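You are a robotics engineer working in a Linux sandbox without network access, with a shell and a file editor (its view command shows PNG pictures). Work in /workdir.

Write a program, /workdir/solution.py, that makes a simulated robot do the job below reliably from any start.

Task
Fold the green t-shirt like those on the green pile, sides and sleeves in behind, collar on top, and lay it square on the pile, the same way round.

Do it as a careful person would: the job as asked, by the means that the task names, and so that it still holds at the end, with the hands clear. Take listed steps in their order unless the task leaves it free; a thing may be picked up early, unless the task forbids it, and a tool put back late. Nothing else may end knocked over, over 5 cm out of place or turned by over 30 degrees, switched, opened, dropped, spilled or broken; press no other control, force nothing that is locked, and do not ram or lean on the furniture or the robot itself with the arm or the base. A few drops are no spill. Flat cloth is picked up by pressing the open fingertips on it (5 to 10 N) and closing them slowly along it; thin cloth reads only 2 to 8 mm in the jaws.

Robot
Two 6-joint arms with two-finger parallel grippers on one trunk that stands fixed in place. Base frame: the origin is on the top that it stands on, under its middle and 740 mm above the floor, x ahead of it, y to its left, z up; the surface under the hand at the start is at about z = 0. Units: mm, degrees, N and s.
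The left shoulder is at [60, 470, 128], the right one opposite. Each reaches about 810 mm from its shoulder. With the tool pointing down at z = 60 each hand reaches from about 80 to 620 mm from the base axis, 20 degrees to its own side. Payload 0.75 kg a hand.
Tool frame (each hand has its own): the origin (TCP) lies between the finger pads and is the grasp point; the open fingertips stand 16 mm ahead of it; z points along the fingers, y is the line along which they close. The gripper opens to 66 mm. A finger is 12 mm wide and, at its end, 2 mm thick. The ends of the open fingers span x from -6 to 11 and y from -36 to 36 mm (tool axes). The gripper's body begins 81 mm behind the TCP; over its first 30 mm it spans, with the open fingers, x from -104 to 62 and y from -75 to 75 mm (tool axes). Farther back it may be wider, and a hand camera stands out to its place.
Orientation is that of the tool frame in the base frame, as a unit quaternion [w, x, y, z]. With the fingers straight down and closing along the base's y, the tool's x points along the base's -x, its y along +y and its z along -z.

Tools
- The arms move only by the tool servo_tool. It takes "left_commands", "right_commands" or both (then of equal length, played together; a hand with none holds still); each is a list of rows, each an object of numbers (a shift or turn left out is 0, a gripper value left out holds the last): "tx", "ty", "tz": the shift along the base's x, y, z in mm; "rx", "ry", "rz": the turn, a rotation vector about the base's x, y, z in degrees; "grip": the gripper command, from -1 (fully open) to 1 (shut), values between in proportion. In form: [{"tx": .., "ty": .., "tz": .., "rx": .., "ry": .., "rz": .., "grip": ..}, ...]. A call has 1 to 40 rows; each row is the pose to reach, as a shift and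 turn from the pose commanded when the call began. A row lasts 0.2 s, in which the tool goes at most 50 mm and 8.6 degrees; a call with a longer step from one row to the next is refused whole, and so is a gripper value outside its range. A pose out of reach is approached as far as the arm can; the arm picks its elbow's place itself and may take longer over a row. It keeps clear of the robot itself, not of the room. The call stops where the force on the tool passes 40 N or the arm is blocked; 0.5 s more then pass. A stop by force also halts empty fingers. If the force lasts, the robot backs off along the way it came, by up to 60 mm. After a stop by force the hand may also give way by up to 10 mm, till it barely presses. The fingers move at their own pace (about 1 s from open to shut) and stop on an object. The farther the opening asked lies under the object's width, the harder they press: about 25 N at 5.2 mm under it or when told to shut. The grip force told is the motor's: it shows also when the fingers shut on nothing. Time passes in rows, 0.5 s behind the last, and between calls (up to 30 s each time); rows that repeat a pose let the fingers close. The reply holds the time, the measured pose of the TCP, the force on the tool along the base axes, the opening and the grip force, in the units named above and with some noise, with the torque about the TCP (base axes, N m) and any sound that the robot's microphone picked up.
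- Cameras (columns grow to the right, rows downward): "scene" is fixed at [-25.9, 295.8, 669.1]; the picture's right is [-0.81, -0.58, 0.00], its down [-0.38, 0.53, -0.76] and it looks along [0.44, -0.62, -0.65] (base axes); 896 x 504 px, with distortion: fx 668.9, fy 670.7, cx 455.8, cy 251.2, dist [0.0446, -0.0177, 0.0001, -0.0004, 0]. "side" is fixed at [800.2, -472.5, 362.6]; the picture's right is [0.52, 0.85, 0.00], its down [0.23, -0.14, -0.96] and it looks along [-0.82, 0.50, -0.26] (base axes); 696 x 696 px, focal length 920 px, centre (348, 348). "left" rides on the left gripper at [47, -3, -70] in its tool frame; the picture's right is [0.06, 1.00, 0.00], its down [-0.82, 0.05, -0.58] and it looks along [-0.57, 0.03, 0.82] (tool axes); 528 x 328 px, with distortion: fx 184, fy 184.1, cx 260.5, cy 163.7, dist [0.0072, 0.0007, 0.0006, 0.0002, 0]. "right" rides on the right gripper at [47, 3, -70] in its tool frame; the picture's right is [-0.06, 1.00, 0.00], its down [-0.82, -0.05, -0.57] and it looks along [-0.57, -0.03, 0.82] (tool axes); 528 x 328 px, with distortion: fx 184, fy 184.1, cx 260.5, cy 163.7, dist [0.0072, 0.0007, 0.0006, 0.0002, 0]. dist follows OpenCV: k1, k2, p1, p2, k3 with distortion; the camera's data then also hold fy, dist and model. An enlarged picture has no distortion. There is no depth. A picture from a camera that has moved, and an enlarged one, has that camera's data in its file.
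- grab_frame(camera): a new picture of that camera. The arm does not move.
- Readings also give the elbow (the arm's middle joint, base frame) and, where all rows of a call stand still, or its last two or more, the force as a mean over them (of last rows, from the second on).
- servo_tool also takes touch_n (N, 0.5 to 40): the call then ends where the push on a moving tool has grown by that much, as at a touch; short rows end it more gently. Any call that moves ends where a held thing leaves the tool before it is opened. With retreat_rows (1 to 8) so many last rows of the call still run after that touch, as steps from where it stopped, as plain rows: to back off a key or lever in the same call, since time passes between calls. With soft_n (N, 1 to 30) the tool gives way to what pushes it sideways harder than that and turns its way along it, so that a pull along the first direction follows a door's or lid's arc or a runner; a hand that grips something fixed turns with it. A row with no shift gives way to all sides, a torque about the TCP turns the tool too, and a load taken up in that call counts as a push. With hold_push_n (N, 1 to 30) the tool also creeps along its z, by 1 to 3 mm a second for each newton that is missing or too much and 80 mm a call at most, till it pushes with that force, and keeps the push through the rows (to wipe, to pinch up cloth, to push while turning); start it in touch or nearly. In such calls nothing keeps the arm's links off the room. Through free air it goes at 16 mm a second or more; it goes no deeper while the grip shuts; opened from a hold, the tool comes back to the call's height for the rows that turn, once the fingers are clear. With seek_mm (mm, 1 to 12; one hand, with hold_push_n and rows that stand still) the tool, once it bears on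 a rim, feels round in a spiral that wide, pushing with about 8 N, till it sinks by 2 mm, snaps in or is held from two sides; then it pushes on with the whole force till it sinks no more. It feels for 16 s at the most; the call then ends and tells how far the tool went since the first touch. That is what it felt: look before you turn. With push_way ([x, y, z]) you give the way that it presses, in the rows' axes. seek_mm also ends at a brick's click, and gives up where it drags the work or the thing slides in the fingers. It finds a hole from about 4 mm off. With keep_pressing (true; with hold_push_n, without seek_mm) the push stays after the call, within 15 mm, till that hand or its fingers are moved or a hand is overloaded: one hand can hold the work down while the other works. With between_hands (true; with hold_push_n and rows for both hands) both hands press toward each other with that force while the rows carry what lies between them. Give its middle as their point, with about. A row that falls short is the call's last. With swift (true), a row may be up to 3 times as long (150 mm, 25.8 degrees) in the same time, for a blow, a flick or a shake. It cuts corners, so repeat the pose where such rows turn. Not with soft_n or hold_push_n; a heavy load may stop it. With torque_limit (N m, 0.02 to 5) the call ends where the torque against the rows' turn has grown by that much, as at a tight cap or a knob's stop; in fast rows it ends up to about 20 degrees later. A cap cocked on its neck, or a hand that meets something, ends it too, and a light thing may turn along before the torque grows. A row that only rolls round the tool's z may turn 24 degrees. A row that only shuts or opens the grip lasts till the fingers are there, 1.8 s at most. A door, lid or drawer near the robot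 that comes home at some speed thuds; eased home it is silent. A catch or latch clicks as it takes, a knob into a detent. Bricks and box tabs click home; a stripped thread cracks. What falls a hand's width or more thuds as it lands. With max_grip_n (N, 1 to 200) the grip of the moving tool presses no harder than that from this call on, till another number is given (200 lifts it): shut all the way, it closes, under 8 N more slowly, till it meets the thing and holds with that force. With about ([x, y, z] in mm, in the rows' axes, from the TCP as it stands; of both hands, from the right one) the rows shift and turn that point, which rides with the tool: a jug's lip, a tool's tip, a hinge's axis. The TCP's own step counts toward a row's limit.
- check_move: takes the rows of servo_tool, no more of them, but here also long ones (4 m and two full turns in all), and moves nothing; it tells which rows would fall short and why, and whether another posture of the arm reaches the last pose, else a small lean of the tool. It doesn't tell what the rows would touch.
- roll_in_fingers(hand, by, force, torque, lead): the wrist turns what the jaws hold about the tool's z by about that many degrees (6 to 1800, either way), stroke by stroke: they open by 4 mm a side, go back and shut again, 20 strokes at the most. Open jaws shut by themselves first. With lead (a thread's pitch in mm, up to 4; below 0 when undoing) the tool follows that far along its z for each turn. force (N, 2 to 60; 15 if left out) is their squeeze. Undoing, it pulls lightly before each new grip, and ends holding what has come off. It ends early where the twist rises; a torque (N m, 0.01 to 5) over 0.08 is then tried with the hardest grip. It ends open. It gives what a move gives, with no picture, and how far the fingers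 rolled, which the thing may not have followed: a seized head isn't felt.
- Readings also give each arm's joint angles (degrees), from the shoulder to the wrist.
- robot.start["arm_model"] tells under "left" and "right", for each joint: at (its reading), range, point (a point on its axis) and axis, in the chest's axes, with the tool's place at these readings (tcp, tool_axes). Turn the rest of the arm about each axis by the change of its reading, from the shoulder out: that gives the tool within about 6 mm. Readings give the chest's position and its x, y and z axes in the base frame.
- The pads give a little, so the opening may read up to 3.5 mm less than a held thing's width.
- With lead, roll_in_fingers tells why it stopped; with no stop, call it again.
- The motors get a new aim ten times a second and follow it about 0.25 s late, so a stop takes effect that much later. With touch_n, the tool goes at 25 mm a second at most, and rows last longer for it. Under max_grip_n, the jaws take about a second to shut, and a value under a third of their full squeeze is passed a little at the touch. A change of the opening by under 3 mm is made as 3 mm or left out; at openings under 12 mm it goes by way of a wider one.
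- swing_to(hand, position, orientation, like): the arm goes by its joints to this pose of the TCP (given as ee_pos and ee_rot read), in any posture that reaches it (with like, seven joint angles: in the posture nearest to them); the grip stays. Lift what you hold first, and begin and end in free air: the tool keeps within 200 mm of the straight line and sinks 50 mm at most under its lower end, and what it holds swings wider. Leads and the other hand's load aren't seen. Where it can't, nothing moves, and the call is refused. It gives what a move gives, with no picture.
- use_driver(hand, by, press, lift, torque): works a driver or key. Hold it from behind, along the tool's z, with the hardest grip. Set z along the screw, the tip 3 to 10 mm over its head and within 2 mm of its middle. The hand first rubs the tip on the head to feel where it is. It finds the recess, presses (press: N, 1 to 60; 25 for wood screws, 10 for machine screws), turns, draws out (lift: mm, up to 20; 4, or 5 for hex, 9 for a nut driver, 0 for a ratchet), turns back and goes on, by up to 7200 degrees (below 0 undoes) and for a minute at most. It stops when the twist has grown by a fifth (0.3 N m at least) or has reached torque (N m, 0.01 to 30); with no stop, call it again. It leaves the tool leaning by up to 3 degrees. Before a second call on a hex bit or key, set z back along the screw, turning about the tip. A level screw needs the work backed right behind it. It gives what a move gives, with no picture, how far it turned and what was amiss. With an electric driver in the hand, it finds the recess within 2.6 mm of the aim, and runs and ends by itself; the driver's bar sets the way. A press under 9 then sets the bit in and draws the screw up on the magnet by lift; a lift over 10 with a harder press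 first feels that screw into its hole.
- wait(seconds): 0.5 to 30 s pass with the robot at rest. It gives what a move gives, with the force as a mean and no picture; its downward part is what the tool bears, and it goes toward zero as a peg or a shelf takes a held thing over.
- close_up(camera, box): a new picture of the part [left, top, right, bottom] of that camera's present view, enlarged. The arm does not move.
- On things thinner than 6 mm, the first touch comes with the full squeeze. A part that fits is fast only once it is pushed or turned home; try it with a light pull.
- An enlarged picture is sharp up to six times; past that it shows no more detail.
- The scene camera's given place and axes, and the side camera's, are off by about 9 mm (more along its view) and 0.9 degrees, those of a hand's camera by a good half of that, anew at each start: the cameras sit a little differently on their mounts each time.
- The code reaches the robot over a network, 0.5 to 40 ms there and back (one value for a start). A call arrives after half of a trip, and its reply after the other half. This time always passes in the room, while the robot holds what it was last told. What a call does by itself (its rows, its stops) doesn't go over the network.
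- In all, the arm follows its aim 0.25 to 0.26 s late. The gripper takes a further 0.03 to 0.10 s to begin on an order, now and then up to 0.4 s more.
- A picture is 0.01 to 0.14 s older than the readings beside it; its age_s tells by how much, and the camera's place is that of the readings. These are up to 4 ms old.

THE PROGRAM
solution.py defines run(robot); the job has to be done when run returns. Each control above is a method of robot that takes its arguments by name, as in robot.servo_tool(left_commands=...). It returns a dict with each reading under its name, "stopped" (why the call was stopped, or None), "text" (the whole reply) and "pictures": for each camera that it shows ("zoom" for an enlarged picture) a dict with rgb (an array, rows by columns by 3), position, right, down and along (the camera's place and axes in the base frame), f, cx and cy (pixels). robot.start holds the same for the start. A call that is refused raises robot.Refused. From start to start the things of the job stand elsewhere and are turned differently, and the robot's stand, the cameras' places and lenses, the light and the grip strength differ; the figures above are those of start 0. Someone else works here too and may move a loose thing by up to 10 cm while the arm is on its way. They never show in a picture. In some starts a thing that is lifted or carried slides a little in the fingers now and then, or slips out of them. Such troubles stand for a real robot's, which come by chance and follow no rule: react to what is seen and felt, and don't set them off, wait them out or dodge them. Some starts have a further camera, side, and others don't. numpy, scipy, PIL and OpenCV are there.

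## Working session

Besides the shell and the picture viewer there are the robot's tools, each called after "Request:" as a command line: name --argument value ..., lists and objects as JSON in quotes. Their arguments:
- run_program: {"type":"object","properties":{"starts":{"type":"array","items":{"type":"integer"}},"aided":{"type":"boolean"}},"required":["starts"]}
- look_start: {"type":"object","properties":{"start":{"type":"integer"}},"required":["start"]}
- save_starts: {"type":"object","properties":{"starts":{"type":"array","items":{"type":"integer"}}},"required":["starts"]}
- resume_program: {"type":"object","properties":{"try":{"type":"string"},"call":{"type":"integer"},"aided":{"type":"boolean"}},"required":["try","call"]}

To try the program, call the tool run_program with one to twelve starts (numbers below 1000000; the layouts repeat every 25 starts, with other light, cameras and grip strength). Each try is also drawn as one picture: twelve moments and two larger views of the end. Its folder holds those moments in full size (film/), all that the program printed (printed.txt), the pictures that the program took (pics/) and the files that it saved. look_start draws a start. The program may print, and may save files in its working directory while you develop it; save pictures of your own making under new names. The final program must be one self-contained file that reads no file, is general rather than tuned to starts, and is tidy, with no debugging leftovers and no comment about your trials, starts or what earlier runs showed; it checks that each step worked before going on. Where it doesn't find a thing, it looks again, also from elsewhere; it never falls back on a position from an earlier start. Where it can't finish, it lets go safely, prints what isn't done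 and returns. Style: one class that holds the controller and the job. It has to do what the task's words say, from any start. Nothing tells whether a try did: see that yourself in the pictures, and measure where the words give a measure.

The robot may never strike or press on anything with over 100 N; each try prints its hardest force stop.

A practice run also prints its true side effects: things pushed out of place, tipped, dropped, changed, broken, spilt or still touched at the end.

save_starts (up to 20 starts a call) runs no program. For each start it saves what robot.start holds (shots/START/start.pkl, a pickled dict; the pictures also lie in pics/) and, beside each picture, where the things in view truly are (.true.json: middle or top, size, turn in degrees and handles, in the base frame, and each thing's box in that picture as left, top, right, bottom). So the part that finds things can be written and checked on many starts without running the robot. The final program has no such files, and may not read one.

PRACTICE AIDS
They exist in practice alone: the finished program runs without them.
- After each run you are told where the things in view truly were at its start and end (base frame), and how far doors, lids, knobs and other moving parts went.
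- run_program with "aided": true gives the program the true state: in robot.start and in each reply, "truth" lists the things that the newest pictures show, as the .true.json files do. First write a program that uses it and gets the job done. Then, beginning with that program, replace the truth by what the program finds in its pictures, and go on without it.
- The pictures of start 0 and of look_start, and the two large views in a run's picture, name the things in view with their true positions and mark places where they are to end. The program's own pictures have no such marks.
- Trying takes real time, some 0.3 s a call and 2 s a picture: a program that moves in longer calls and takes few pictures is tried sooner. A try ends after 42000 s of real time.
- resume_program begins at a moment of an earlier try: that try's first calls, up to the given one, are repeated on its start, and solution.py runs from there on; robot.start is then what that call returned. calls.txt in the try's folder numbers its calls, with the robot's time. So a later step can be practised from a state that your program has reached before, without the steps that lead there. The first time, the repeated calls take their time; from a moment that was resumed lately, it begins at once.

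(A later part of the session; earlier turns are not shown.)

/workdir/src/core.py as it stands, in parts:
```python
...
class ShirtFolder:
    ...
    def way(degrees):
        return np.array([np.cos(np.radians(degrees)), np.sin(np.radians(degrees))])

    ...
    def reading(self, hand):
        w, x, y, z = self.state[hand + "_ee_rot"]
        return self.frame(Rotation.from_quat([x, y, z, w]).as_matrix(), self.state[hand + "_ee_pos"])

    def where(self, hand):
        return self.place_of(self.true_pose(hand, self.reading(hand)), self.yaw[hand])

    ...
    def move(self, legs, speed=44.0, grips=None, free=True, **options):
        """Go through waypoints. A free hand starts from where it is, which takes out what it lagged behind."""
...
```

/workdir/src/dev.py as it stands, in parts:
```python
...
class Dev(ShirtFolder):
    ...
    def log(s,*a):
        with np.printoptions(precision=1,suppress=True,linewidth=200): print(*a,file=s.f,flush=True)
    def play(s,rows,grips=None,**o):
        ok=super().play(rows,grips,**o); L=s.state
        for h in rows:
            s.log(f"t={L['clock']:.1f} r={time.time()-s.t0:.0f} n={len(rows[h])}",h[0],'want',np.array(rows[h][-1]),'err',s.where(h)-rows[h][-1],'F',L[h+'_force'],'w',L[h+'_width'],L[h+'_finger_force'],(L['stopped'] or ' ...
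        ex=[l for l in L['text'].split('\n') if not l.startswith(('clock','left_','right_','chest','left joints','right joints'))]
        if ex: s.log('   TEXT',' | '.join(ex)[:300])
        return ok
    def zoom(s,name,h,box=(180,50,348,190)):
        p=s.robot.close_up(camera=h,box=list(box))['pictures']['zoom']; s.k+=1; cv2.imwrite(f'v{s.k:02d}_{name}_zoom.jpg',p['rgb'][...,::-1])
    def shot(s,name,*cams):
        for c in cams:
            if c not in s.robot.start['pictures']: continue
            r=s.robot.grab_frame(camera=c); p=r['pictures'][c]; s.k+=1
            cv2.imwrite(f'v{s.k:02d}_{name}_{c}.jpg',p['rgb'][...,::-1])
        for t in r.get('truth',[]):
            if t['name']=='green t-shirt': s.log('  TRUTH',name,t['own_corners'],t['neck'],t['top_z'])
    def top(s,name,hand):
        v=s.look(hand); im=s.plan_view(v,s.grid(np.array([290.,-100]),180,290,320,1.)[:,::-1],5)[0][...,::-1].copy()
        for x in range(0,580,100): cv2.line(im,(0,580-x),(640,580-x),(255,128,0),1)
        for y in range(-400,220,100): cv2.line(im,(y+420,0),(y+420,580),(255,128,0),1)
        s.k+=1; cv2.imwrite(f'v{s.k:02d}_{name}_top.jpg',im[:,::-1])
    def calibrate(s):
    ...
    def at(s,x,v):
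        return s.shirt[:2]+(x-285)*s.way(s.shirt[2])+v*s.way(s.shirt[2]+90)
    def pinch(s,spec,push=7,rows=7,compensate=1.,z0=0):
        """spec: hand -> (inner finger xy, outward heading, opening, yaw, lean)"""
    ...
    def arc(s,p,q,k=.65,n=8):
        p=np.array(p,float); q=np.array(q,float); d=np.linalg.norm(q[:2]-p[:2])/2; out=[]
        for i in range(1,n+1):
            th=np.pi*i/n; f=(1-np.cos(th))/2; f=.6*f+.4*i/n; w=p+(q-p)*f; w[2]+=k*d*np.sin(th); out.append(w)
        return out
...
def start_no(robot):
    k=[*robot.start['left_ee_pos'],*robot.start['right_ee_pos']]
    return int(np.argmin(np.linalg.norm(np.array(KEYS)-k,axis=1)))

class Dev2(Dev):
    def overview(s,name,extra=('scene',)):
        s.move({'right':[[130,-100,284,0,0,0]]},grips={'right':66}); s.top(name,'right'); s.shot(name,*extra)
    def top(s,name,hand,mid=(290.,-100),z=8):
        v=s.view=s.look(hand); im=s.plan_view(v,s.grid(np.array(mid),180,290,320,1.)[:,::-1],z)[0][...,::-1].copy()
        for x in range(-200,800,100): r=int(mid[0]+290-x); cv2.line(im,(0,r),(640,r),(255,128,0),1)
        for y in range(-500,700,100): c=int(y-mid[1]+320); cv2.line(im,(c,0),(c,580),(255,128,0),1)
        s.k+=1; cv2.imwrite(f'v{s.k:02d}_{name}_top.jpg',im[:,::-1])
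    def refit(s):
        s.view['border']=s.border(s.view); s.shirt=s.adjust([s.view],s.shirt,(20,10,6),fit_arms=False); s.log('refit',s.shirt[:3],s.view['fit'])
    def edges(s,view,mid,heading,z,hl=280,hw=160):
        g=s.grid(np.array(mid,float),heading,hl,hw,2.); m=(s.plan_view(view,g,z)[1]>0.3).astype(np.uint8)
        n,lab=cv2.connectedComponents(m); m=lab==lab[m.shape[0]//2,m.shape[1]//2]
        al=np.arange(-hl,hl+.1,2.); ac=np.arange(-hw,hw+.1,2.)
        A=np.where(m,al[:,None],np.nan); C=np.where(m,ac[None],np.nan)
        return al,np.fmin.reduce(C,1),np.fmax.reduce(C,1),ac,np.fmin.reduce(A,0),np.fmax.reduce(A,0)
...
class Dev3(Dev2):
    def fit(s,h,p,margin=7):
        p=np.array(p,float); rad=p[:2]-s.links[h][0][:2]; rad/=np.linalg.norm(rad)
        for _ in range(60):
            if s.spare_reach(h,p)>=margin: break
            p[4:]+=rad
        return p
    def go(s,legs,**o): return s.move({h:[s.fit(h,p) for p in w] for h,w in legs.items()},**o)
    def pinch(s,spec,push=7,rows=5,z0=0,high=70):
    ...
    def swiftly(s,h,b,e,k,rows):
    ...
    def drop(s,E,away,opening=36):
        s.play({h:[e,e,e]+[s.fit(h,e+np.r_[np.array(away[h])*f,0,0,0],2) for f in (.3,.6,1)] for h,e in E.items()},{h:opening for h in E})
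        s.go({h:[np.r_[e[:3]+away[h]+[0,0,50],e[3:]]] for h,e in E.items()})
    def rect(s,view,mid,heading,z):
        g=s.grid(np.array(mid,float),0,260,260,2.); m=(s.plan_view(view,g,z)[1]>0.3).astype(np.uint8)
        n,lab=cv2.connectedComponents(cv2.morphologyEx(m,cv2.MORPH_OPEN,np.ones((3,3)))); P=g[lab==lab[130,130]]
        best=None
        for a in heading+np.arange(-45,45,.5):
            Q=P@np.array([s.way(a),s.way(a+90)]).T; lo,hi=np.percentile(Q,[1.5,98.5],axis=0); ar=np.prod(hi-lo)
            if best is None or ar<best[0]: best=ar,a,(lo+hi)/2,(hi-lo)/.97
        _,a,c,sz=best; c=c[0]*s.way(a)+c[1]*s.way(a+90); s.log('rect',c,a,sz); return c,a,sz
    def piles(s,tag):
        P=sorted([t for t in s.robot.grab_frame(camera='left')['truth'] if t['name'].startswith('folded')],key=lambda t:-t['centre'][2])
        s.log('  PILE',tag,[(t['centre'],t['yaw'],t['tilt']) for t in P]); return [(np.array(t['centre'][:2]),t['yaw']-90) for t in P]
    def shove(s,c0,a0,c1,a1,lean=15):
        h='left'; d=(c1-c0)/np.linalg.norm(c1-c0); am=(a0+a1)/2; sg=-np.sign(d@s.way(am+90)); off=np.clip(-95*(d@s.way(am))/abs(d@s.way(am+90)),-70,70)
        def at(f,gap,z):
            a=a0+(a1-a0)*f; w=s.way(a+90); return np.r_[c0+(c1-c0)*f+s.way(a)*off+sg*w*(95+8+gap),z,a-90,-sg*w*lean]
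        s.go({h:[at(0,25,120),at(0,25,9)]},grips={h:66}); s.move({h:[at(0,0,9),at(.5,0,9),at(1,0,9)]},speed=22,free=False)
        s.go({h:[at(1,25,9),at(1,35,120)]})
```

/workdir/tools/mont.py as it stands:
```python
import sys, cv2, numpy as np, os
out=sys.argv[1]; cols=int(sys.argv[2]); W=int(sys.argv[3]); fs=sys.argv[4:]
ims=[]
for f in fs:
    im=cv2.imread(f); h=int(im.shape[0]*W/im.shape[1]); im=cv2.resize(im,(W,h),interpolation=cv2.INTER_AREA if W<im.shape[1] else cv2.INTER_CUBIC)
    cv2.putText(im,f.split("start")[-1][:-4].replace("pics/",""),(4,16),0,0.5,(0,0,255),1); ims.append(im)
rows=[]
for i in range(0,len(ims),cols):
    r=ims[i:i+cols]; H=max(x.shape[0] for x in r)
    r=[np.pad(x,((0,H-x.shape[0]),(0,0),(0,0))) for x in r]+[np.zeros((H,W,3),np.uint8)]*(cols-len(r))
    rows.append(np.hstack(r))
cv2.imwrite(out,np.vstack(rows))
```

View /workdir/view/m.png

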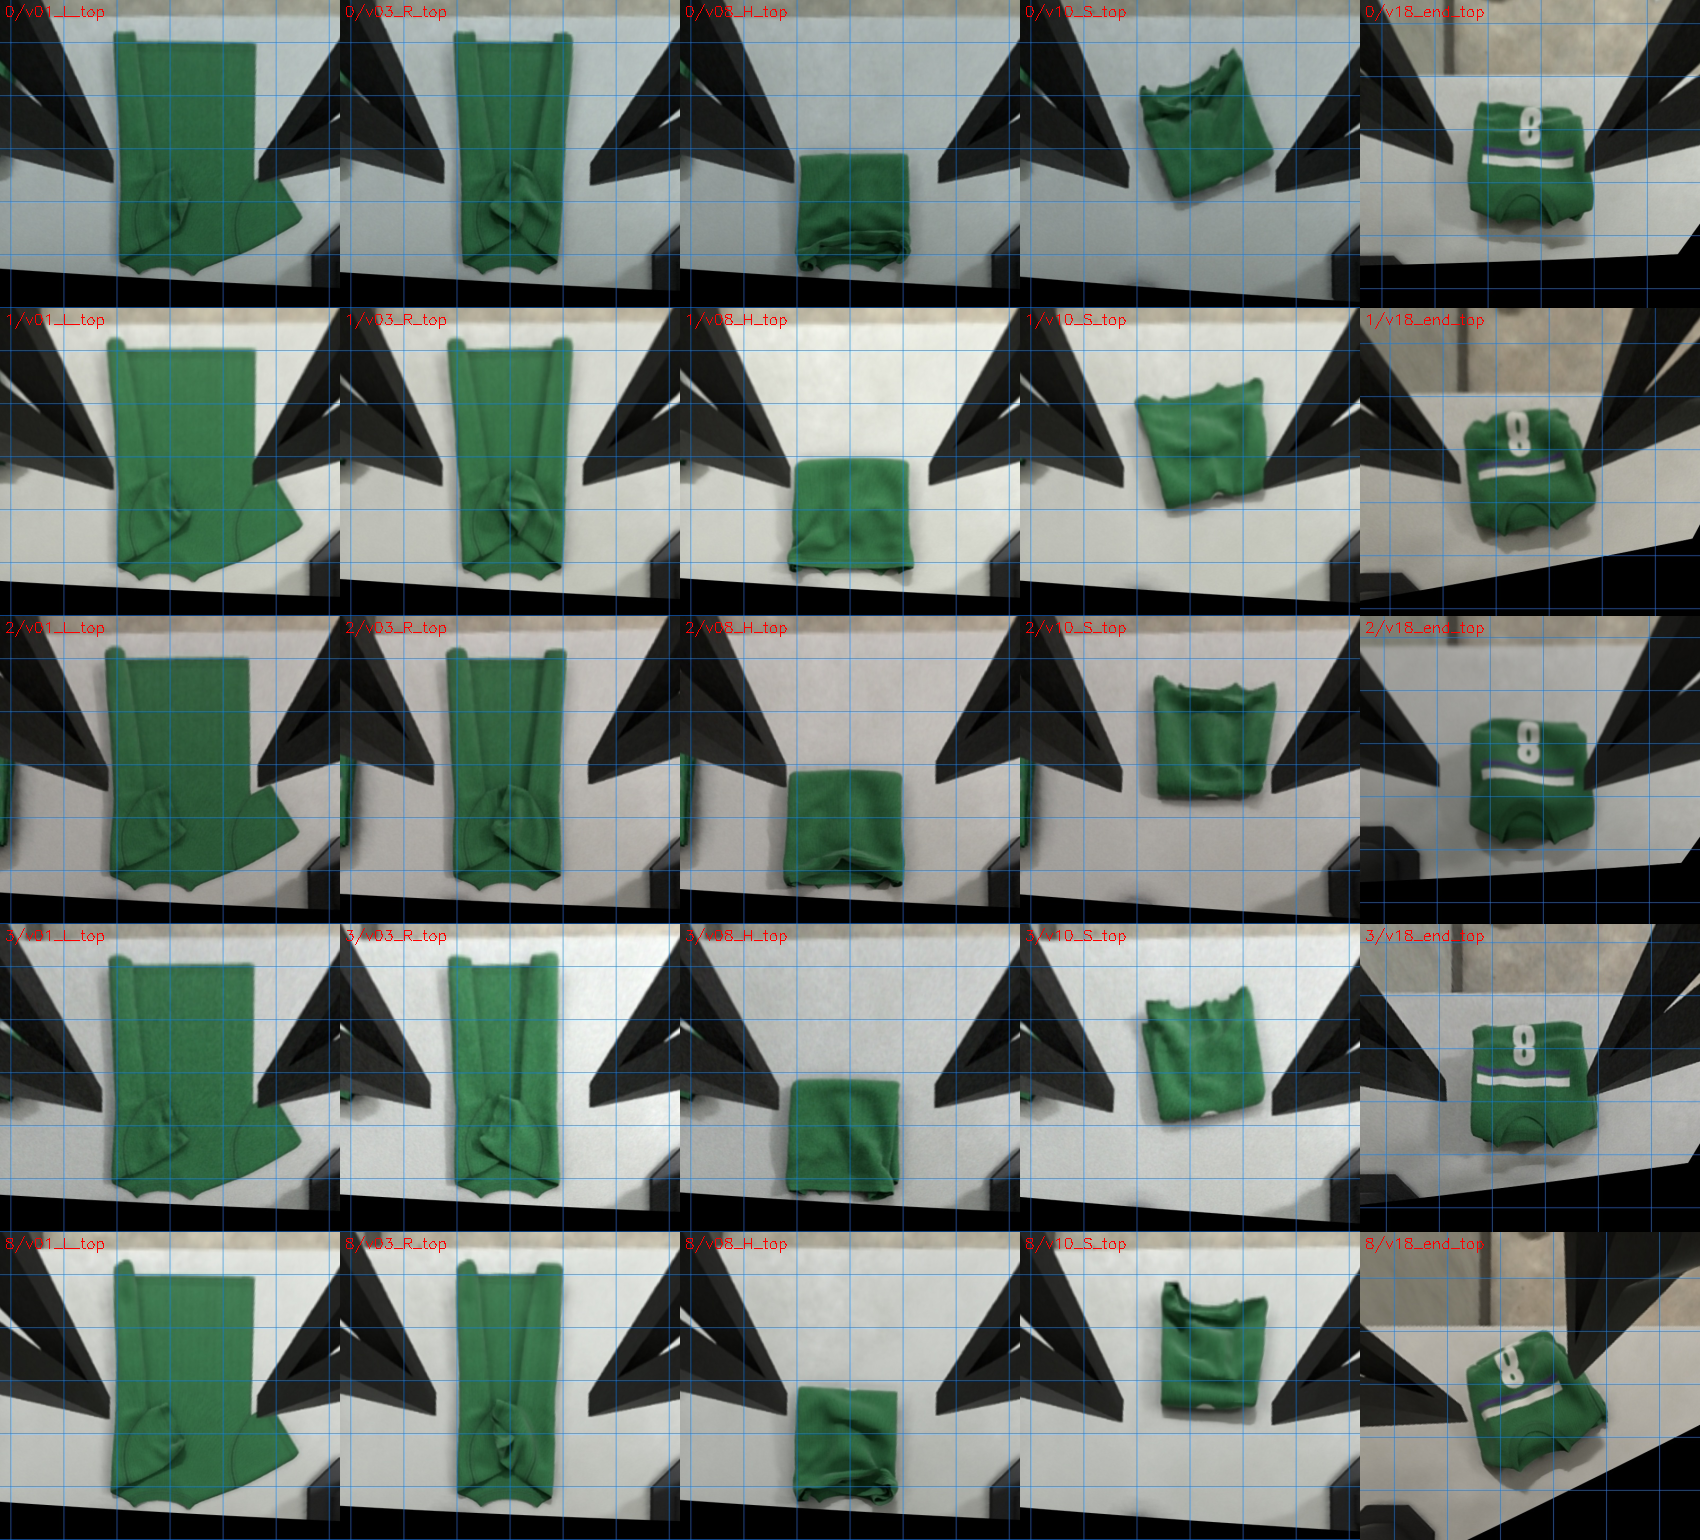

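```bash
cd /workdir; python tools/mont.py view/m.png 5 340 $(for i in 4 5 6 7; do ls runs/012_start$i/v*{L,R,H,S,end}_top.jpg | sort; done); python - <<'EOF'
import cv2,glob,numpy as np
rows=[]
for i in (0,2,3,5):
    r=[]
    for n in ('over','H','hang','laid','end'):
        f=glob.glob(f'runs/012_start{i}/v*_{n}_side.jpg')[0]; im=cv2.imread(f)[200:696]; im=cv2.resize(im,(348,248),interpolation=cv2.INTER_AREA); cv2.putText(im,f'{i} {n}',(4,16),0,.5,(0,0,255),1); r.append(im)
    rows.append(np.hstack(r))
cv2.imwrite('view/p.png',np.vstack(rows))
EOF
grep -h TEXT runs/012_start*/log.txt | cut -c1-200 | sort | uniq -c | sort -rn | head -20
```

```text
      1    TEXT the left upper arm leant on something, up to 10 N
```

View /workdir/view/m.png

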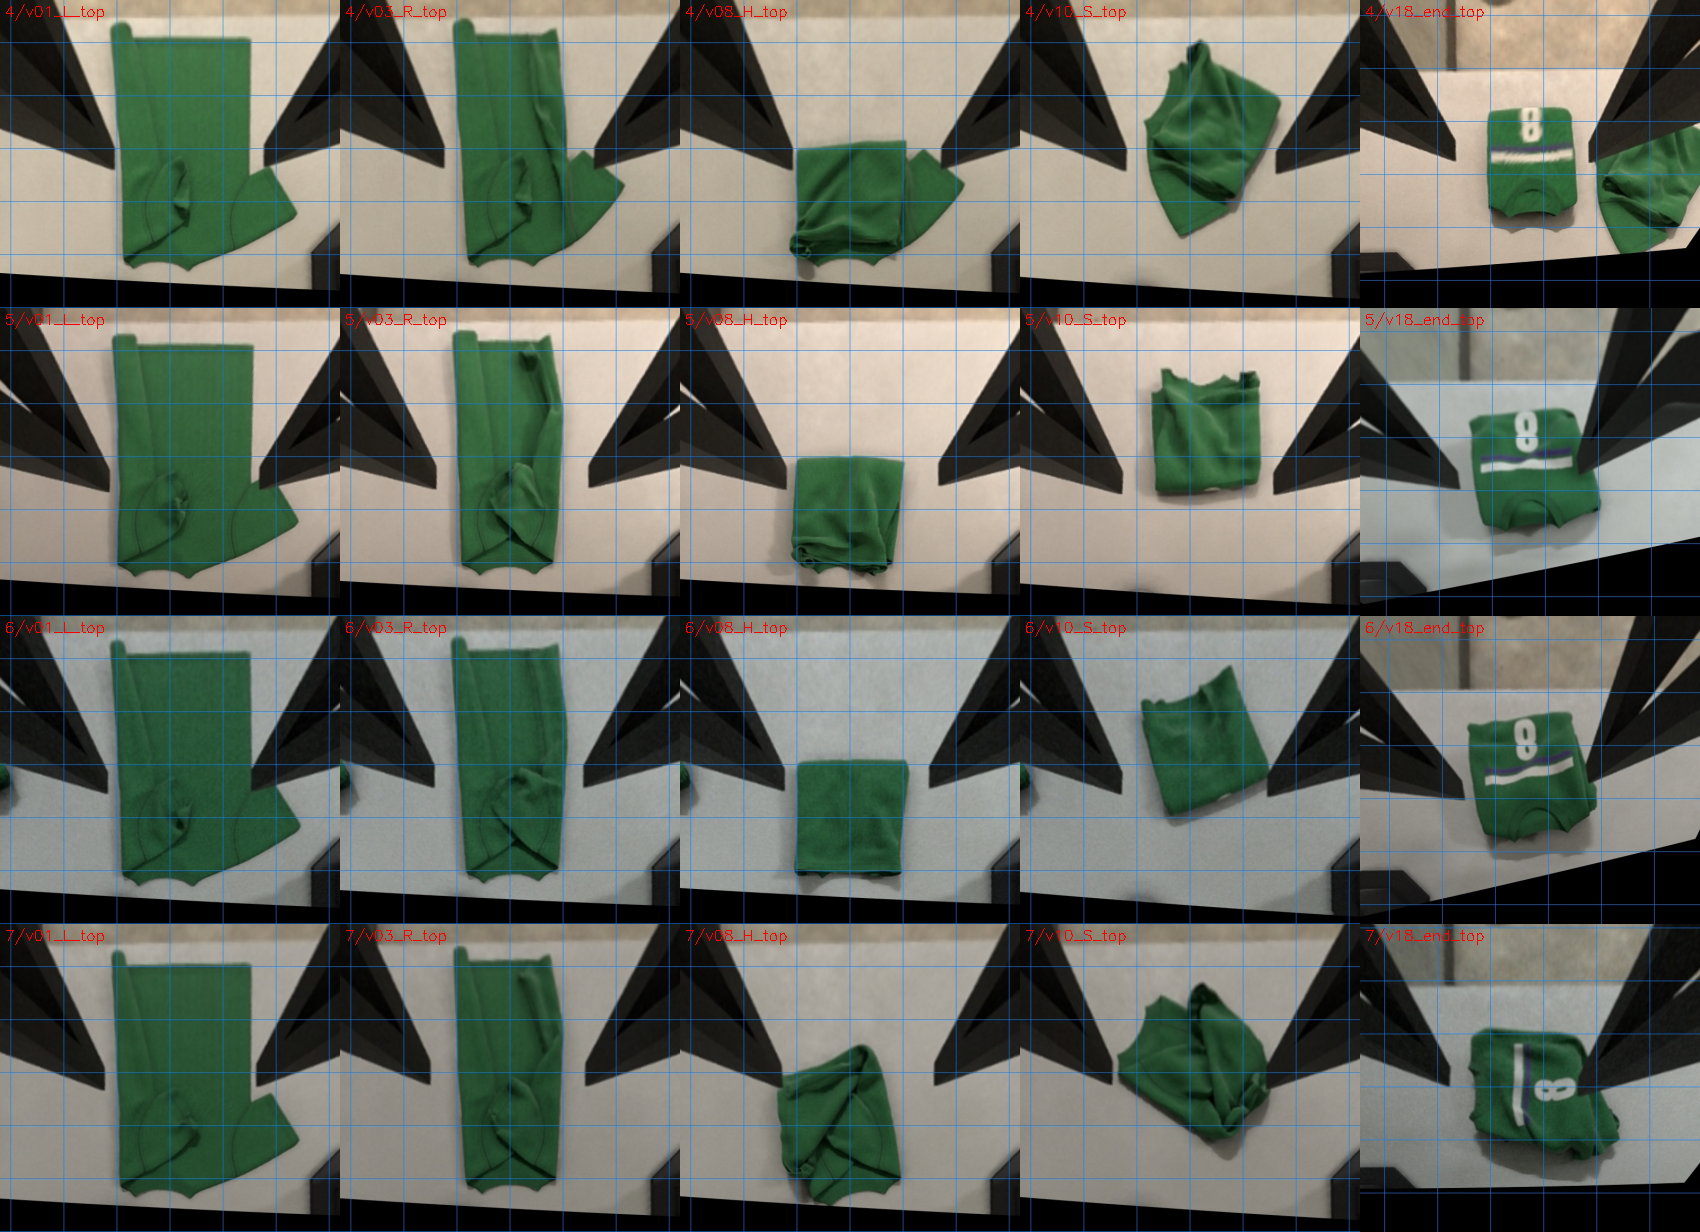

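View /workdir/view/p.png

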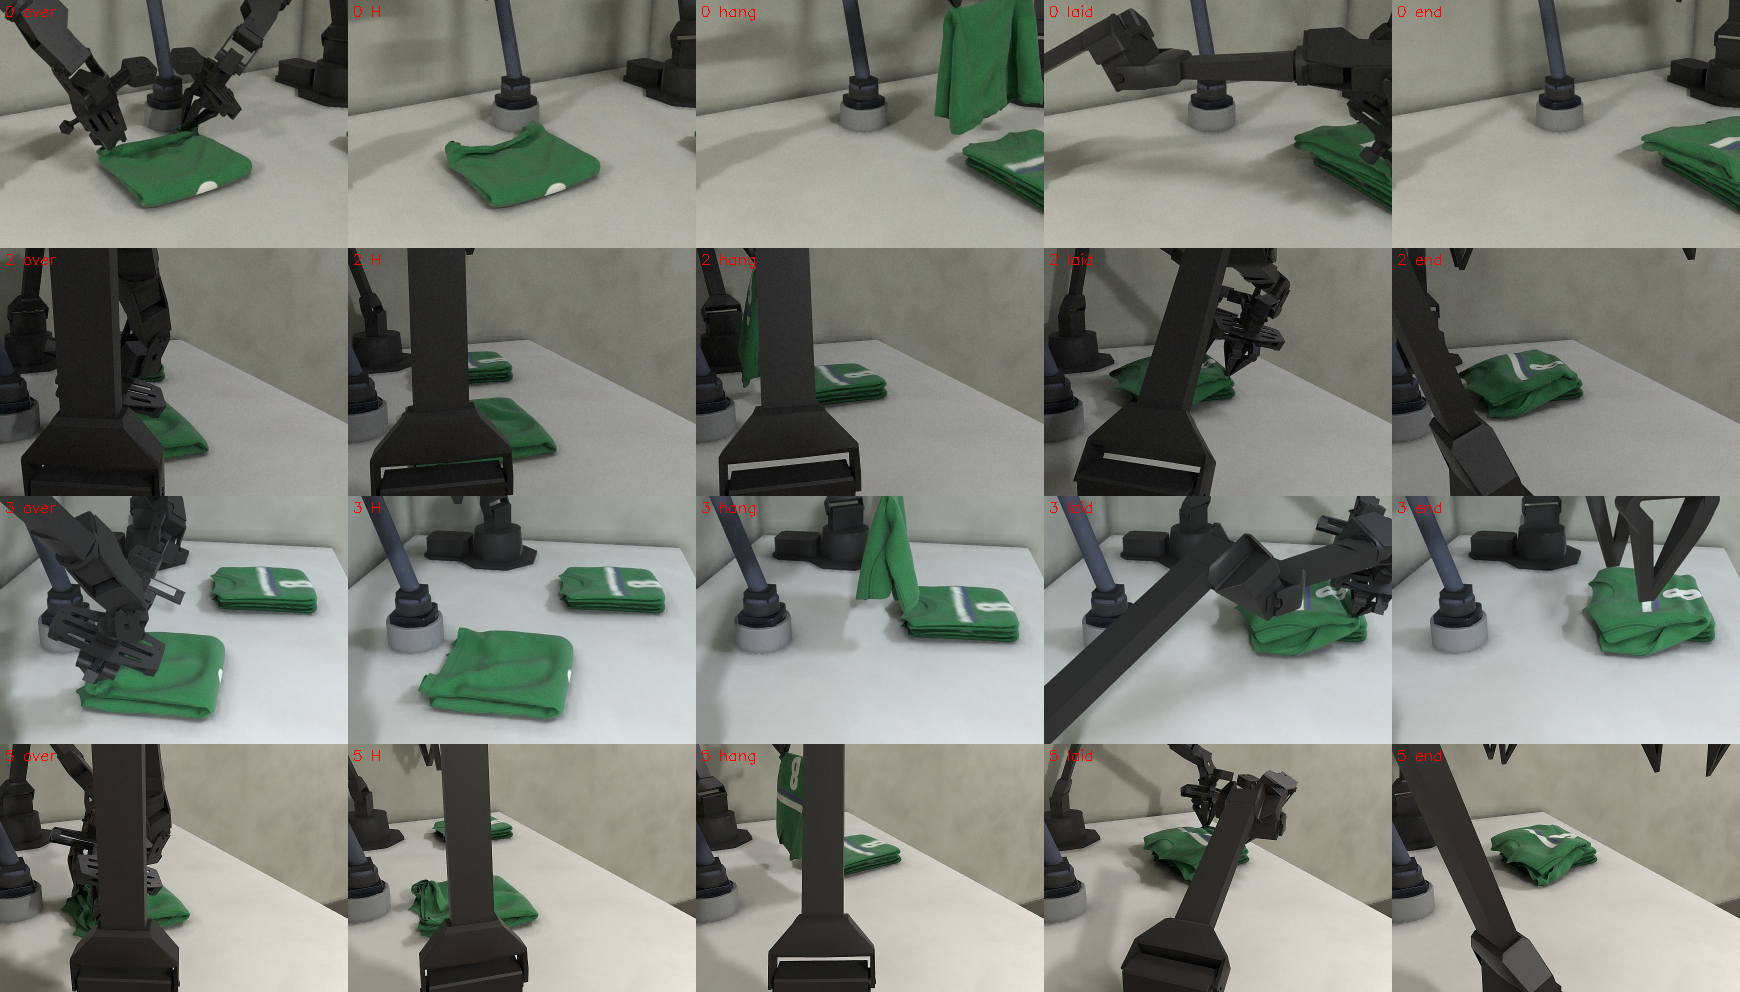

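```bash
cd /workdir; for i in 0 1 2 3 8; do echo == $i; grep -E "TRUTH (R|H|S)|^lo|^hi|rect" runs/012_start$i/log.txt | uniq | cut -c1-170; done; f=$(grep -l "leant" runs/012_start*/log.txt); echo $f; grep -B3 -A1 leant $f | cut -c1-200; grep -A22 "^hi" runs/012_start3/log.txt | grep -v TRUTH | cut -c1-170
```

```text
== 0
  TRUTH R [[511.0, -33.0, 6.0], [512.0, -179.0, 14.0], [182.0, -65.0, 27.0], [184.0, -88.0, 11.0]] [79.0, -98.0, 2.0] 30.0
lo [ -62.  -98. -100. -102. -102. -104. -108. -108. -110. -114. -116. -116.   nan] 
hi [ 46.  80.  84.  84.  84.  86.  88.  92.  94.  98. 102. 104.  nan]
  TRUTH H [[83.0, -30.0, 26.0], [86.0, -177.0, 32.0], [179.0, -67.0, 18.0], [187.0, -90.0, 10.0]] [85.0, -98.0, 2.0] 46.0
rect [ 180.5 -106.7] -0.48348658035980396 [207.3 203. ]
  TRUTH S [[457.0, -157.0, 22.0], [409.0, -17.0, 22.0], [351.0, -158.0, 19.0], [336.0, -140.0, 12.0]] [431.0, -95.0, 2.0] 40.0
rect [ 333.7 -129. ] 201.5 [203.7 200.7]
== 1
  TRUTH R [[512.0, -15.0, 10.0], [514.0, -180.0, 12.0], [190.0, -95.0, 46.0], [188.0, -114.0, 20.0]] [80.0, -104.0, 2.0] 46.0
lo [  38. -104. -106. -106. -106. -108. -108. -108. -110. -114. -116. -116.   nan] 
hi [ 42.  84.  86.  88.  88.  92.  96. 100. 102. 110. 112. 114.  nan]
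  TRUTH H [[83.0, 1.0, 12.0], [77.0, -191.0, 2.0], [177.0, -80.0, 18.0], [194.0, -116.0, 19.0]] [89.0, -106.0, 2.0] 33.0
rect [ 188.1 -101.6] -0.2484212025187208 [204.7 216.1]
  TRUTH S [[442.0, -216.0, 8.0], [412.0, -17.0, 2.0], [339.0, -151.0, 18.0], [318.0, -118.0, 20.0]] [419.0, -104.0, 2.0] 32.0
rect [ 318.3 -134.9] 192.0 [200.7 217.4]
== 2
  TRUTH R [[509.0, -28.0, 10.0], [507.0, -173.0, 13.0], [169.0, -72.0, 25.0], [170.0, -98.0, 18.0]] [78.0, -98.0, 2.0] 31.0
lo [ -66. -108. -108. -106. -104. -106. -106. -106. -108. -112. -114. -114.   nan] 
hi [ 46.  92.  94.  92.  90.  92.  96.  98. 100. 102. 104. 106.  nan]
  TRUTH H [[72.0, -4.0, 10.0], [70.0, -183.0, 10.0], [162.0, -75.0, 13.0], [171.0, -98.0, 16.0]] [82.0, -99.0, 2.0] 42.0
rect [178.1 -89.5] 0.1824544465259672 [208.6 214.4]
  TRUTH S [[442.0, -252.0, 12.0], [457.0, -58.0, 6.0], [364.0, -171.0, 11.0], [357.0, -148.0, 18.0]] [447.0, -145.0, 2.0] 41.0
rect [ 339.7 -143.2] 179.0 [202.3 213.6]
== 3
  TRUTH R [[508.0, -32.0, 12.0], [506.0, -143.0, 8.0], [166.0, -52.0, 22.0], [172.0, -131.0, 12.0]] [79.0, -100.0, 2.0] 24.0
lo [ -64. -104. -100.  -98.  -96.  -96.  -94.  -92.  -94.  -94.  -94.  -92.   nan] 
hi [ 46.  92.  92.  92.  90.  96.  98. 100. 102. 106. 106. 108.  nan]
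  TRUTH H [[70.0, -18.0, 6.0], [64.0, -136.0, 17.0], [170.0, -49.0, 16.0], [177.0, -132.0, 11.0]] [85.0, -100.0, 2.0] 36.0
rect [176.3 -88. ] 0.05618140502145241 [208.4 202.1]
  TRUTH S [[448.0, -178.0, 7.0], [433.0, -65.0, 13.0], [343.0, -167.0, 17.0], [323.0, -87.0, 11.0]] [419.0, -102.0, 2.0] 35.0
rect [ 326.2 -126.5] 188.0 [212.1 201.2]
== 8
  TRUTH R [[509.0, -32.0, 8.0], [512.0, -146.0, 8.0], [179.0, -100.0, 38.0], [176.0, -97.0, 14.0]] [79.0, -98.0, 2.0] 41.0
lo [  38.  -94.  -96.  -96.  -96.  -92.  -94.  -98. -100.  -98. -100. -100.   nan] 
hi [40. 84. 84. 84. 82. 84. 84. 86. 90. 92. 92. 94. nan]
  TRUTH H [[75.0, -21.0, 13.0], [77.0, -141.0, 34.0], [165.0, -94.0, 28.0], [178.0, -97.0, 15.0]] [84.0, -96.0, 2.0] 51.0
rect [177.1 -91.9] -0.6479095609477485 [203.6 185.2]
  TRUTH S [[449.0, -220.0, 15.0], [461.0, -84.0, 30.0], [367.0, -143.0, 28.0], [357.0, -136.0, 16.0]] [450.0, -138.0, 2.0] 45.0
rect [ 349.5 -139.7] 176.0 [208.7 185.7]
runs/012_start2/log.txt
  TRUTH hang [[130.0, -8.0, 71.0], [173.0, 174.0, 69.0], [105.0, 134.0, 105.0], [117.0, 105.0, 105.0]] [88.0, 126.0, 55.0] 285.0
t=145.7 r=1154 n=14 l want [339.2 198.6  58.  -89.  -14.5 -27.3] err [-4.6  0.7  0.6  0.2 -0.7 -0.4] F [-3.6, 0.6, 0.4] w 2.2 19.7 
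t=145.7 r=1154 n=14 r want [341.7  54.6  58.   91.  -15.5  26.7] err [-6.3 -0.7 -3.  -0.1 -1.  -0.9] F [-6.0, -6.1, 0.5] w 2.0 20.1 
   TEXT the left upper arm leant on something, up to 10 N
  TRUTH laid [[155.0, 5.0, 3.0], [209.0, 174.0, 45.0], [175.0, 135.0, 56.0], [174.0, 98.0, 53.0]] [129.0, 124.0, 40.0] 75.0
hi [ 46.  92.  92.  92.  90.  96.  98. 100. 102. 106. 106. 108.  nan]
t=81.5 r=360 n=12 r want [ 300. -250.  150.   90.    0.   20.] err [-4.9 -1.3 14.7  0.3 -2.6 -0.1] F [0.4, 0.1, 2.7] w 65.9 0.1 
spare left 21.25479430551161
spare right 110.2399345851573
t=84.9 r=367 n=14 l want [508.4 -23.4  28.  -90.9   0.  -34. ] err [-1.1  5.1 -1.5  0.1 -0.3 -0.6] F [2.1, 0.2, 0.7] w 40.0 0.1 
t=84.9 r=367 n=14 r want [ 506.1 -163.4   28.    89.1    0.    28. ] err [-0.9 -0.9 -4.6  0.1 -0.4 -0.2] F [0.6, 0.7, 2.6] w 40.0 0.2 
t=85.8 r=389 n=2 l want [508.4 -23.4   6.  -90.9   0.  -34. ] err [-0.1  2.1 -0.7  0.2 -0.2 -0.2] F [-6.4, 8.1, 4.2] w 40.2 0.0 
t=85.8 r=389 n=2 r want [ 506.1 -163.4    6.    89.1    0.    28. ] err [ 0.2  0.2  0.4  0.1 -0.1  0.2] F [0.5, 1.0, 3.2] w 40.2 0.5 
t=88.4 r=455 n=10 l want [491.4 -23.2   6.  -90.9   0.  -34. ] err [ 7.3 -1.4 -1.1  0.6  0.9 -1.4] F [8.1, -5.7, 8.4] w 3.7 17.4 
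t=88.4 r=455 n=10 r want [ 489.1 -163.1    6.    89.1    0.    28. ] err [ 7.5 -0.5 -0.5 -0.8  1.1  1. ] F [6.1, 1.7, 7.7] w 2.9 21.0 
t=92.2 r=544 n=16 l want [ 98.5 -16.7  22.  -90.9 -22.  -25. ] err [ 3.3 -2.8  5.6 -0.1  0.6 -0.2] F [1.0, 0.0, 2.4] w 3.5 16.0 
t=92.2 r=544 n=16 r want [  96.2 -156.7   22.    89.1  -22.    25. ] err [ 3.8 -0.9  6.6 -0.5  0.6  0.5] F [1.7, 0.2, 2.6] w 2.7 20.9 
t=94.4 r=595 n=6 l want [ 98.5 -16.7  52.  -90.9 -22.  -25. ] err [ -0.9   3.7 -11.3   0.3  -0.3   1.4] F [-0.3, 0.6, -2.4] w 35.5 0.1 
t=94.4 r=595 n=6 r want [  96.2 -156.7   52.    89.1  -22.    25. ] err [-0.5 -6.2 -2.4 -0.2 -0.4 -0.6] F [0.4, -0.4, -3.1] w 35.7 0.1 
t=95.3 r=614 n=2 l want [ 98.5 -16.7 102.  -90.9 -22.  -25. ] err [ 1.9 -2.6 -1.  -0.   0.4  0.1] F [0.0, 0.7, -3.7] w 35.5 0.0 
t=95.3 r=614 n=2 r want [  96.2 -156.7  102.    89.1  -22.    25. ] err [ 2.1  0.6 -1.7 -0.4  0.2 -0.3] F [1.1, 0.3, -2.6] w 35.7 0.0 
t=98.7 r=625 n=14 l want [300. 400. 280. -20.   0.   0.] err [-1.5 -6.9 11.5 -1.   0.5 -0.2] F [-0.4, 0.2, -2.7] w 35.5 0.1 
t=98.7 r=625 n=14 r want [ 200. -200.  150.   60.    0.    0.] err [0.1 1.3 5.1 1.2 0.6 0.3] F [-1.3, -1.6, -1.8] w 35.7 0.1 
t=100.8 r=627 n=8 r want [ 130. -100.  284.    0.    0.    0.] err [ 2.3  2.3 -1.2  0.1  0.7 -1.1] F [-0.1, -4.9, -3.7] w 65.8 0.1 
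rect [176.3 -88. ] 0.05618140502145241 [208.4 202.1]
t=104.4 r=631 n=14 r want [176.3 -88.   30.   90.1   0.    0. ] err [-2.2  1.1  6.  -0.3 -1.  -0.3] F [-0.4, 0.6, 1.5] w 65.8 0.1 
```

```bash
cd /workdir; cat > exp/e10.py <<'EOF'
def run(robot):
    s=Dev3(robot); var=start_no(robot); s.calibrate(); F=97
    s.move({'left':[[200,300,240,0,0,0]]}); home=s.piles('start')
    def cuff(h,sg,x,v,o,k,rows,lean,dx=0,zend=14):
        hd=s.shirt[2]; b=s.pinch({h:(s.at(x,v*sg),hd+90*sg,o,hd,[0,0])})[h]
        e=np.r_[s.at(x+dx,sg*(2*F-v)),zend,hd,0,lean]
        s.swiftly(h,b,e,k,rows); s.drop({h:e},{h:np.array([0,-sg*12,30])})
    #   x   v   o  k rows leanL leanR dx
    P=[(210,218,36,.65,2,-40,-20,-10),(210,218,36,.65,2,-40,-20,-25),(210,218,36,.8,2,-40,-20,-10),(210,218,36,.65,2,-25,-35,-10),
       (210,218,36,.65,3,-40,-20,-10),(210,218,36,.65,2,-40,20,-10),(225,208,36,.65,2,-40,-20,-10),(195,226,36,.65,2,-40,-20,-10),(210,218,36,.5,2,-40,-20,-20)][var]
    x,v,o,k,rows,lL,lR,dx=P
    for h,sg,lean in (('left',1,lL),('right',-1,lR)):
        cuff(h,sg,x,v,o,k,rows,lean,dx)
        if h=='left': s.go({'left':[[250,100,150,0,0,0],s.PARK['left']]},grips={'left':66})
        s.overview(h[0].upper(),('side',))
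        if h=='left': s.refit()
    al,lo,hi,ac,near,far=s.edges(s.view,s.at(285,0),s.shirt[2],8); s.log('lo',lo[30::20],'\nhi',hi[30::20])
    hem=285+np.nanmedian(far[70:90])+5; neck=285+np.nanmin(near); hd=s.shirt[2]
    c0=np.nanmedian((lo+hi)[50:90])/2; c1=np.nanmedian((lo+hi)[220:245])/2; wd=np.nanmedian((hi-lo)[220:245])/2
    V=wd-24; SG={'left':1,'right':-1}; LN={'left':33,'right':26}
    s.go({'right':[[300,-250,150,90,0,20]]})
    b=s.pinch({h:(s.at(hem-18,c1+g*V),hd,38,hd-90*g,[0,-g*LN[h]]) for h,g in SG.items()})
    E={h:np.r_[s.at(neck+26+20,c0+g*V),18,hd-90*g,-12,-g*25] for h,g in SG.items()}
    s.go({h:s.arc(b[h],E[h],.55) for h in SG},free=False); s.drop(E,{h:np.array([-22,0,16]) for h in SG})
    s.go({'left':[[220,120,150,-60,0,0],s.PARK['left']],'right':[[200,-200,150,60,0,0]]}); s.overview('H',('side',))
    pc,a,sz=s.rect(s.view,s.at(180,c0),hd,15)
    h='right'; r=sz[0]/2-50; R=r+85**2/r; R=165; Q=pc+(R-r)*s.way(a); Q1=np.array([250.,-125])
    def pose(f,z): t=a+188*f; return np.r_[Q+(Q1-Q)*f-R*s.way(t),z,t,0,0]
    s.go({h:[pose(0,80),pose(0,35)]},grips={h:66}); s.move({h:[pose(0,12)]},speed=15); s.play({h:[pose(0,12)]*3},hold_push_n=4,push_way=[0,0,-1])
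    z=s.where(h)[2]-1; s.aim[h][2,3]=s.reading(h)[2,3]-1
    s.move({h:[pose(f,z) for f in np.linspace(0,1,13)[1:]]},free=False); s.go({h:[pose(1,100)]})
    s.overview('S',('side',)); pc,a,sz=s.rect(s.view,Q1+[100,0],180,12); s.move({'right':[s.PARK['right']]}); t=a-180
    al,lo,hi,ac,near,far=s.edges(s.view,pc,t,4,hl=160); tip=np.nanmax(np.convolve(np.nan_to_num(far[45:115]),np.ones(3)/3,'valid'))
    al,lo,hi,ac,near,far=s.edges(s.view,pc,t,14,hl=160); L=tip-np.nanmedian(near[60:100]); c=np.nanmedian((lo+hi)[90:115])/2; s.log('tip',tip,L,c)
    c0,a0=home[-1]; s.shove(c0,a0,np.array([np.clip(290,c0[0]-80,c0[0]+80),110]),a0/3); s.go({'left':[[170,130,240,0,0,0]]}); (qc,qa),_=s.piles('zone')
    V=[70,76,64][var//3]; D=[48,56,42][var%3]; w=s.way(t+90); LN={'left':33,'right':26}
    b=s.pinch({h:(pc+s.way(t)*(tip-D)+(c+g*V)*w,t,D+8,t-90*g,-g*w*LN[h]) for h,g in SG.items()},rows=6,high=110); s.zoom('open','left'); s.zoom('open','right')
    def both(mid,z,t,lean=0): return {h:np.r_[mid+g*(V+2)*s.way(t+90),z,t-90*g,-g*LN[h]*s.way(t+90)+lean*s.way(t)] for h,g in SG.items()}
    def via(ps,**o): s.go({h:[p[h] for p in ps] for h in SG},free=False,**o)
    m=(b['left'][:2]+b['right'][:2])/2; u=s.way(qa); G=L-D+5; on=lambda d:qc+u*(114.5-d)
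    via([both(m+[-15,0],70,t,5),both(m+[-60,15],170,t,10),both(m+[-70,60],255,t,15),both(on(-20),260,qa,20)],speed=35); s.shot('hang','side','scene')
    end=(229+L)/2-D
    via([both(on(-15),42+G-15,qa,20),both(on(35),42+G-28,qa,22),both(on(95),42+G-85,qa,26),both(on(140),42+50,qa,30),both(on(end),42+20,qa,30)],speed=30); s.shot('laid','side','scene')
    s.drop({h:s.fit(h,p) for h,p in both(on(end),42+20,qa,30).items()},{h:np.r_[-u*30,25] for h in SG},opening=50)
    s.go({'right':[s.PARK['right']],'left':[np.r_[qc-u*110,240,qa,0,0]]},grips={h:66 for h in SG}); s.top('end','left',mid=qc.round(),z=55); s.shot('end','left','scene','side'); s.piles('end')
EOF
cat src/core.py src/dev.py exp/e10.py > solution.py; python -c "import solution"
```

```text
(no output)
```

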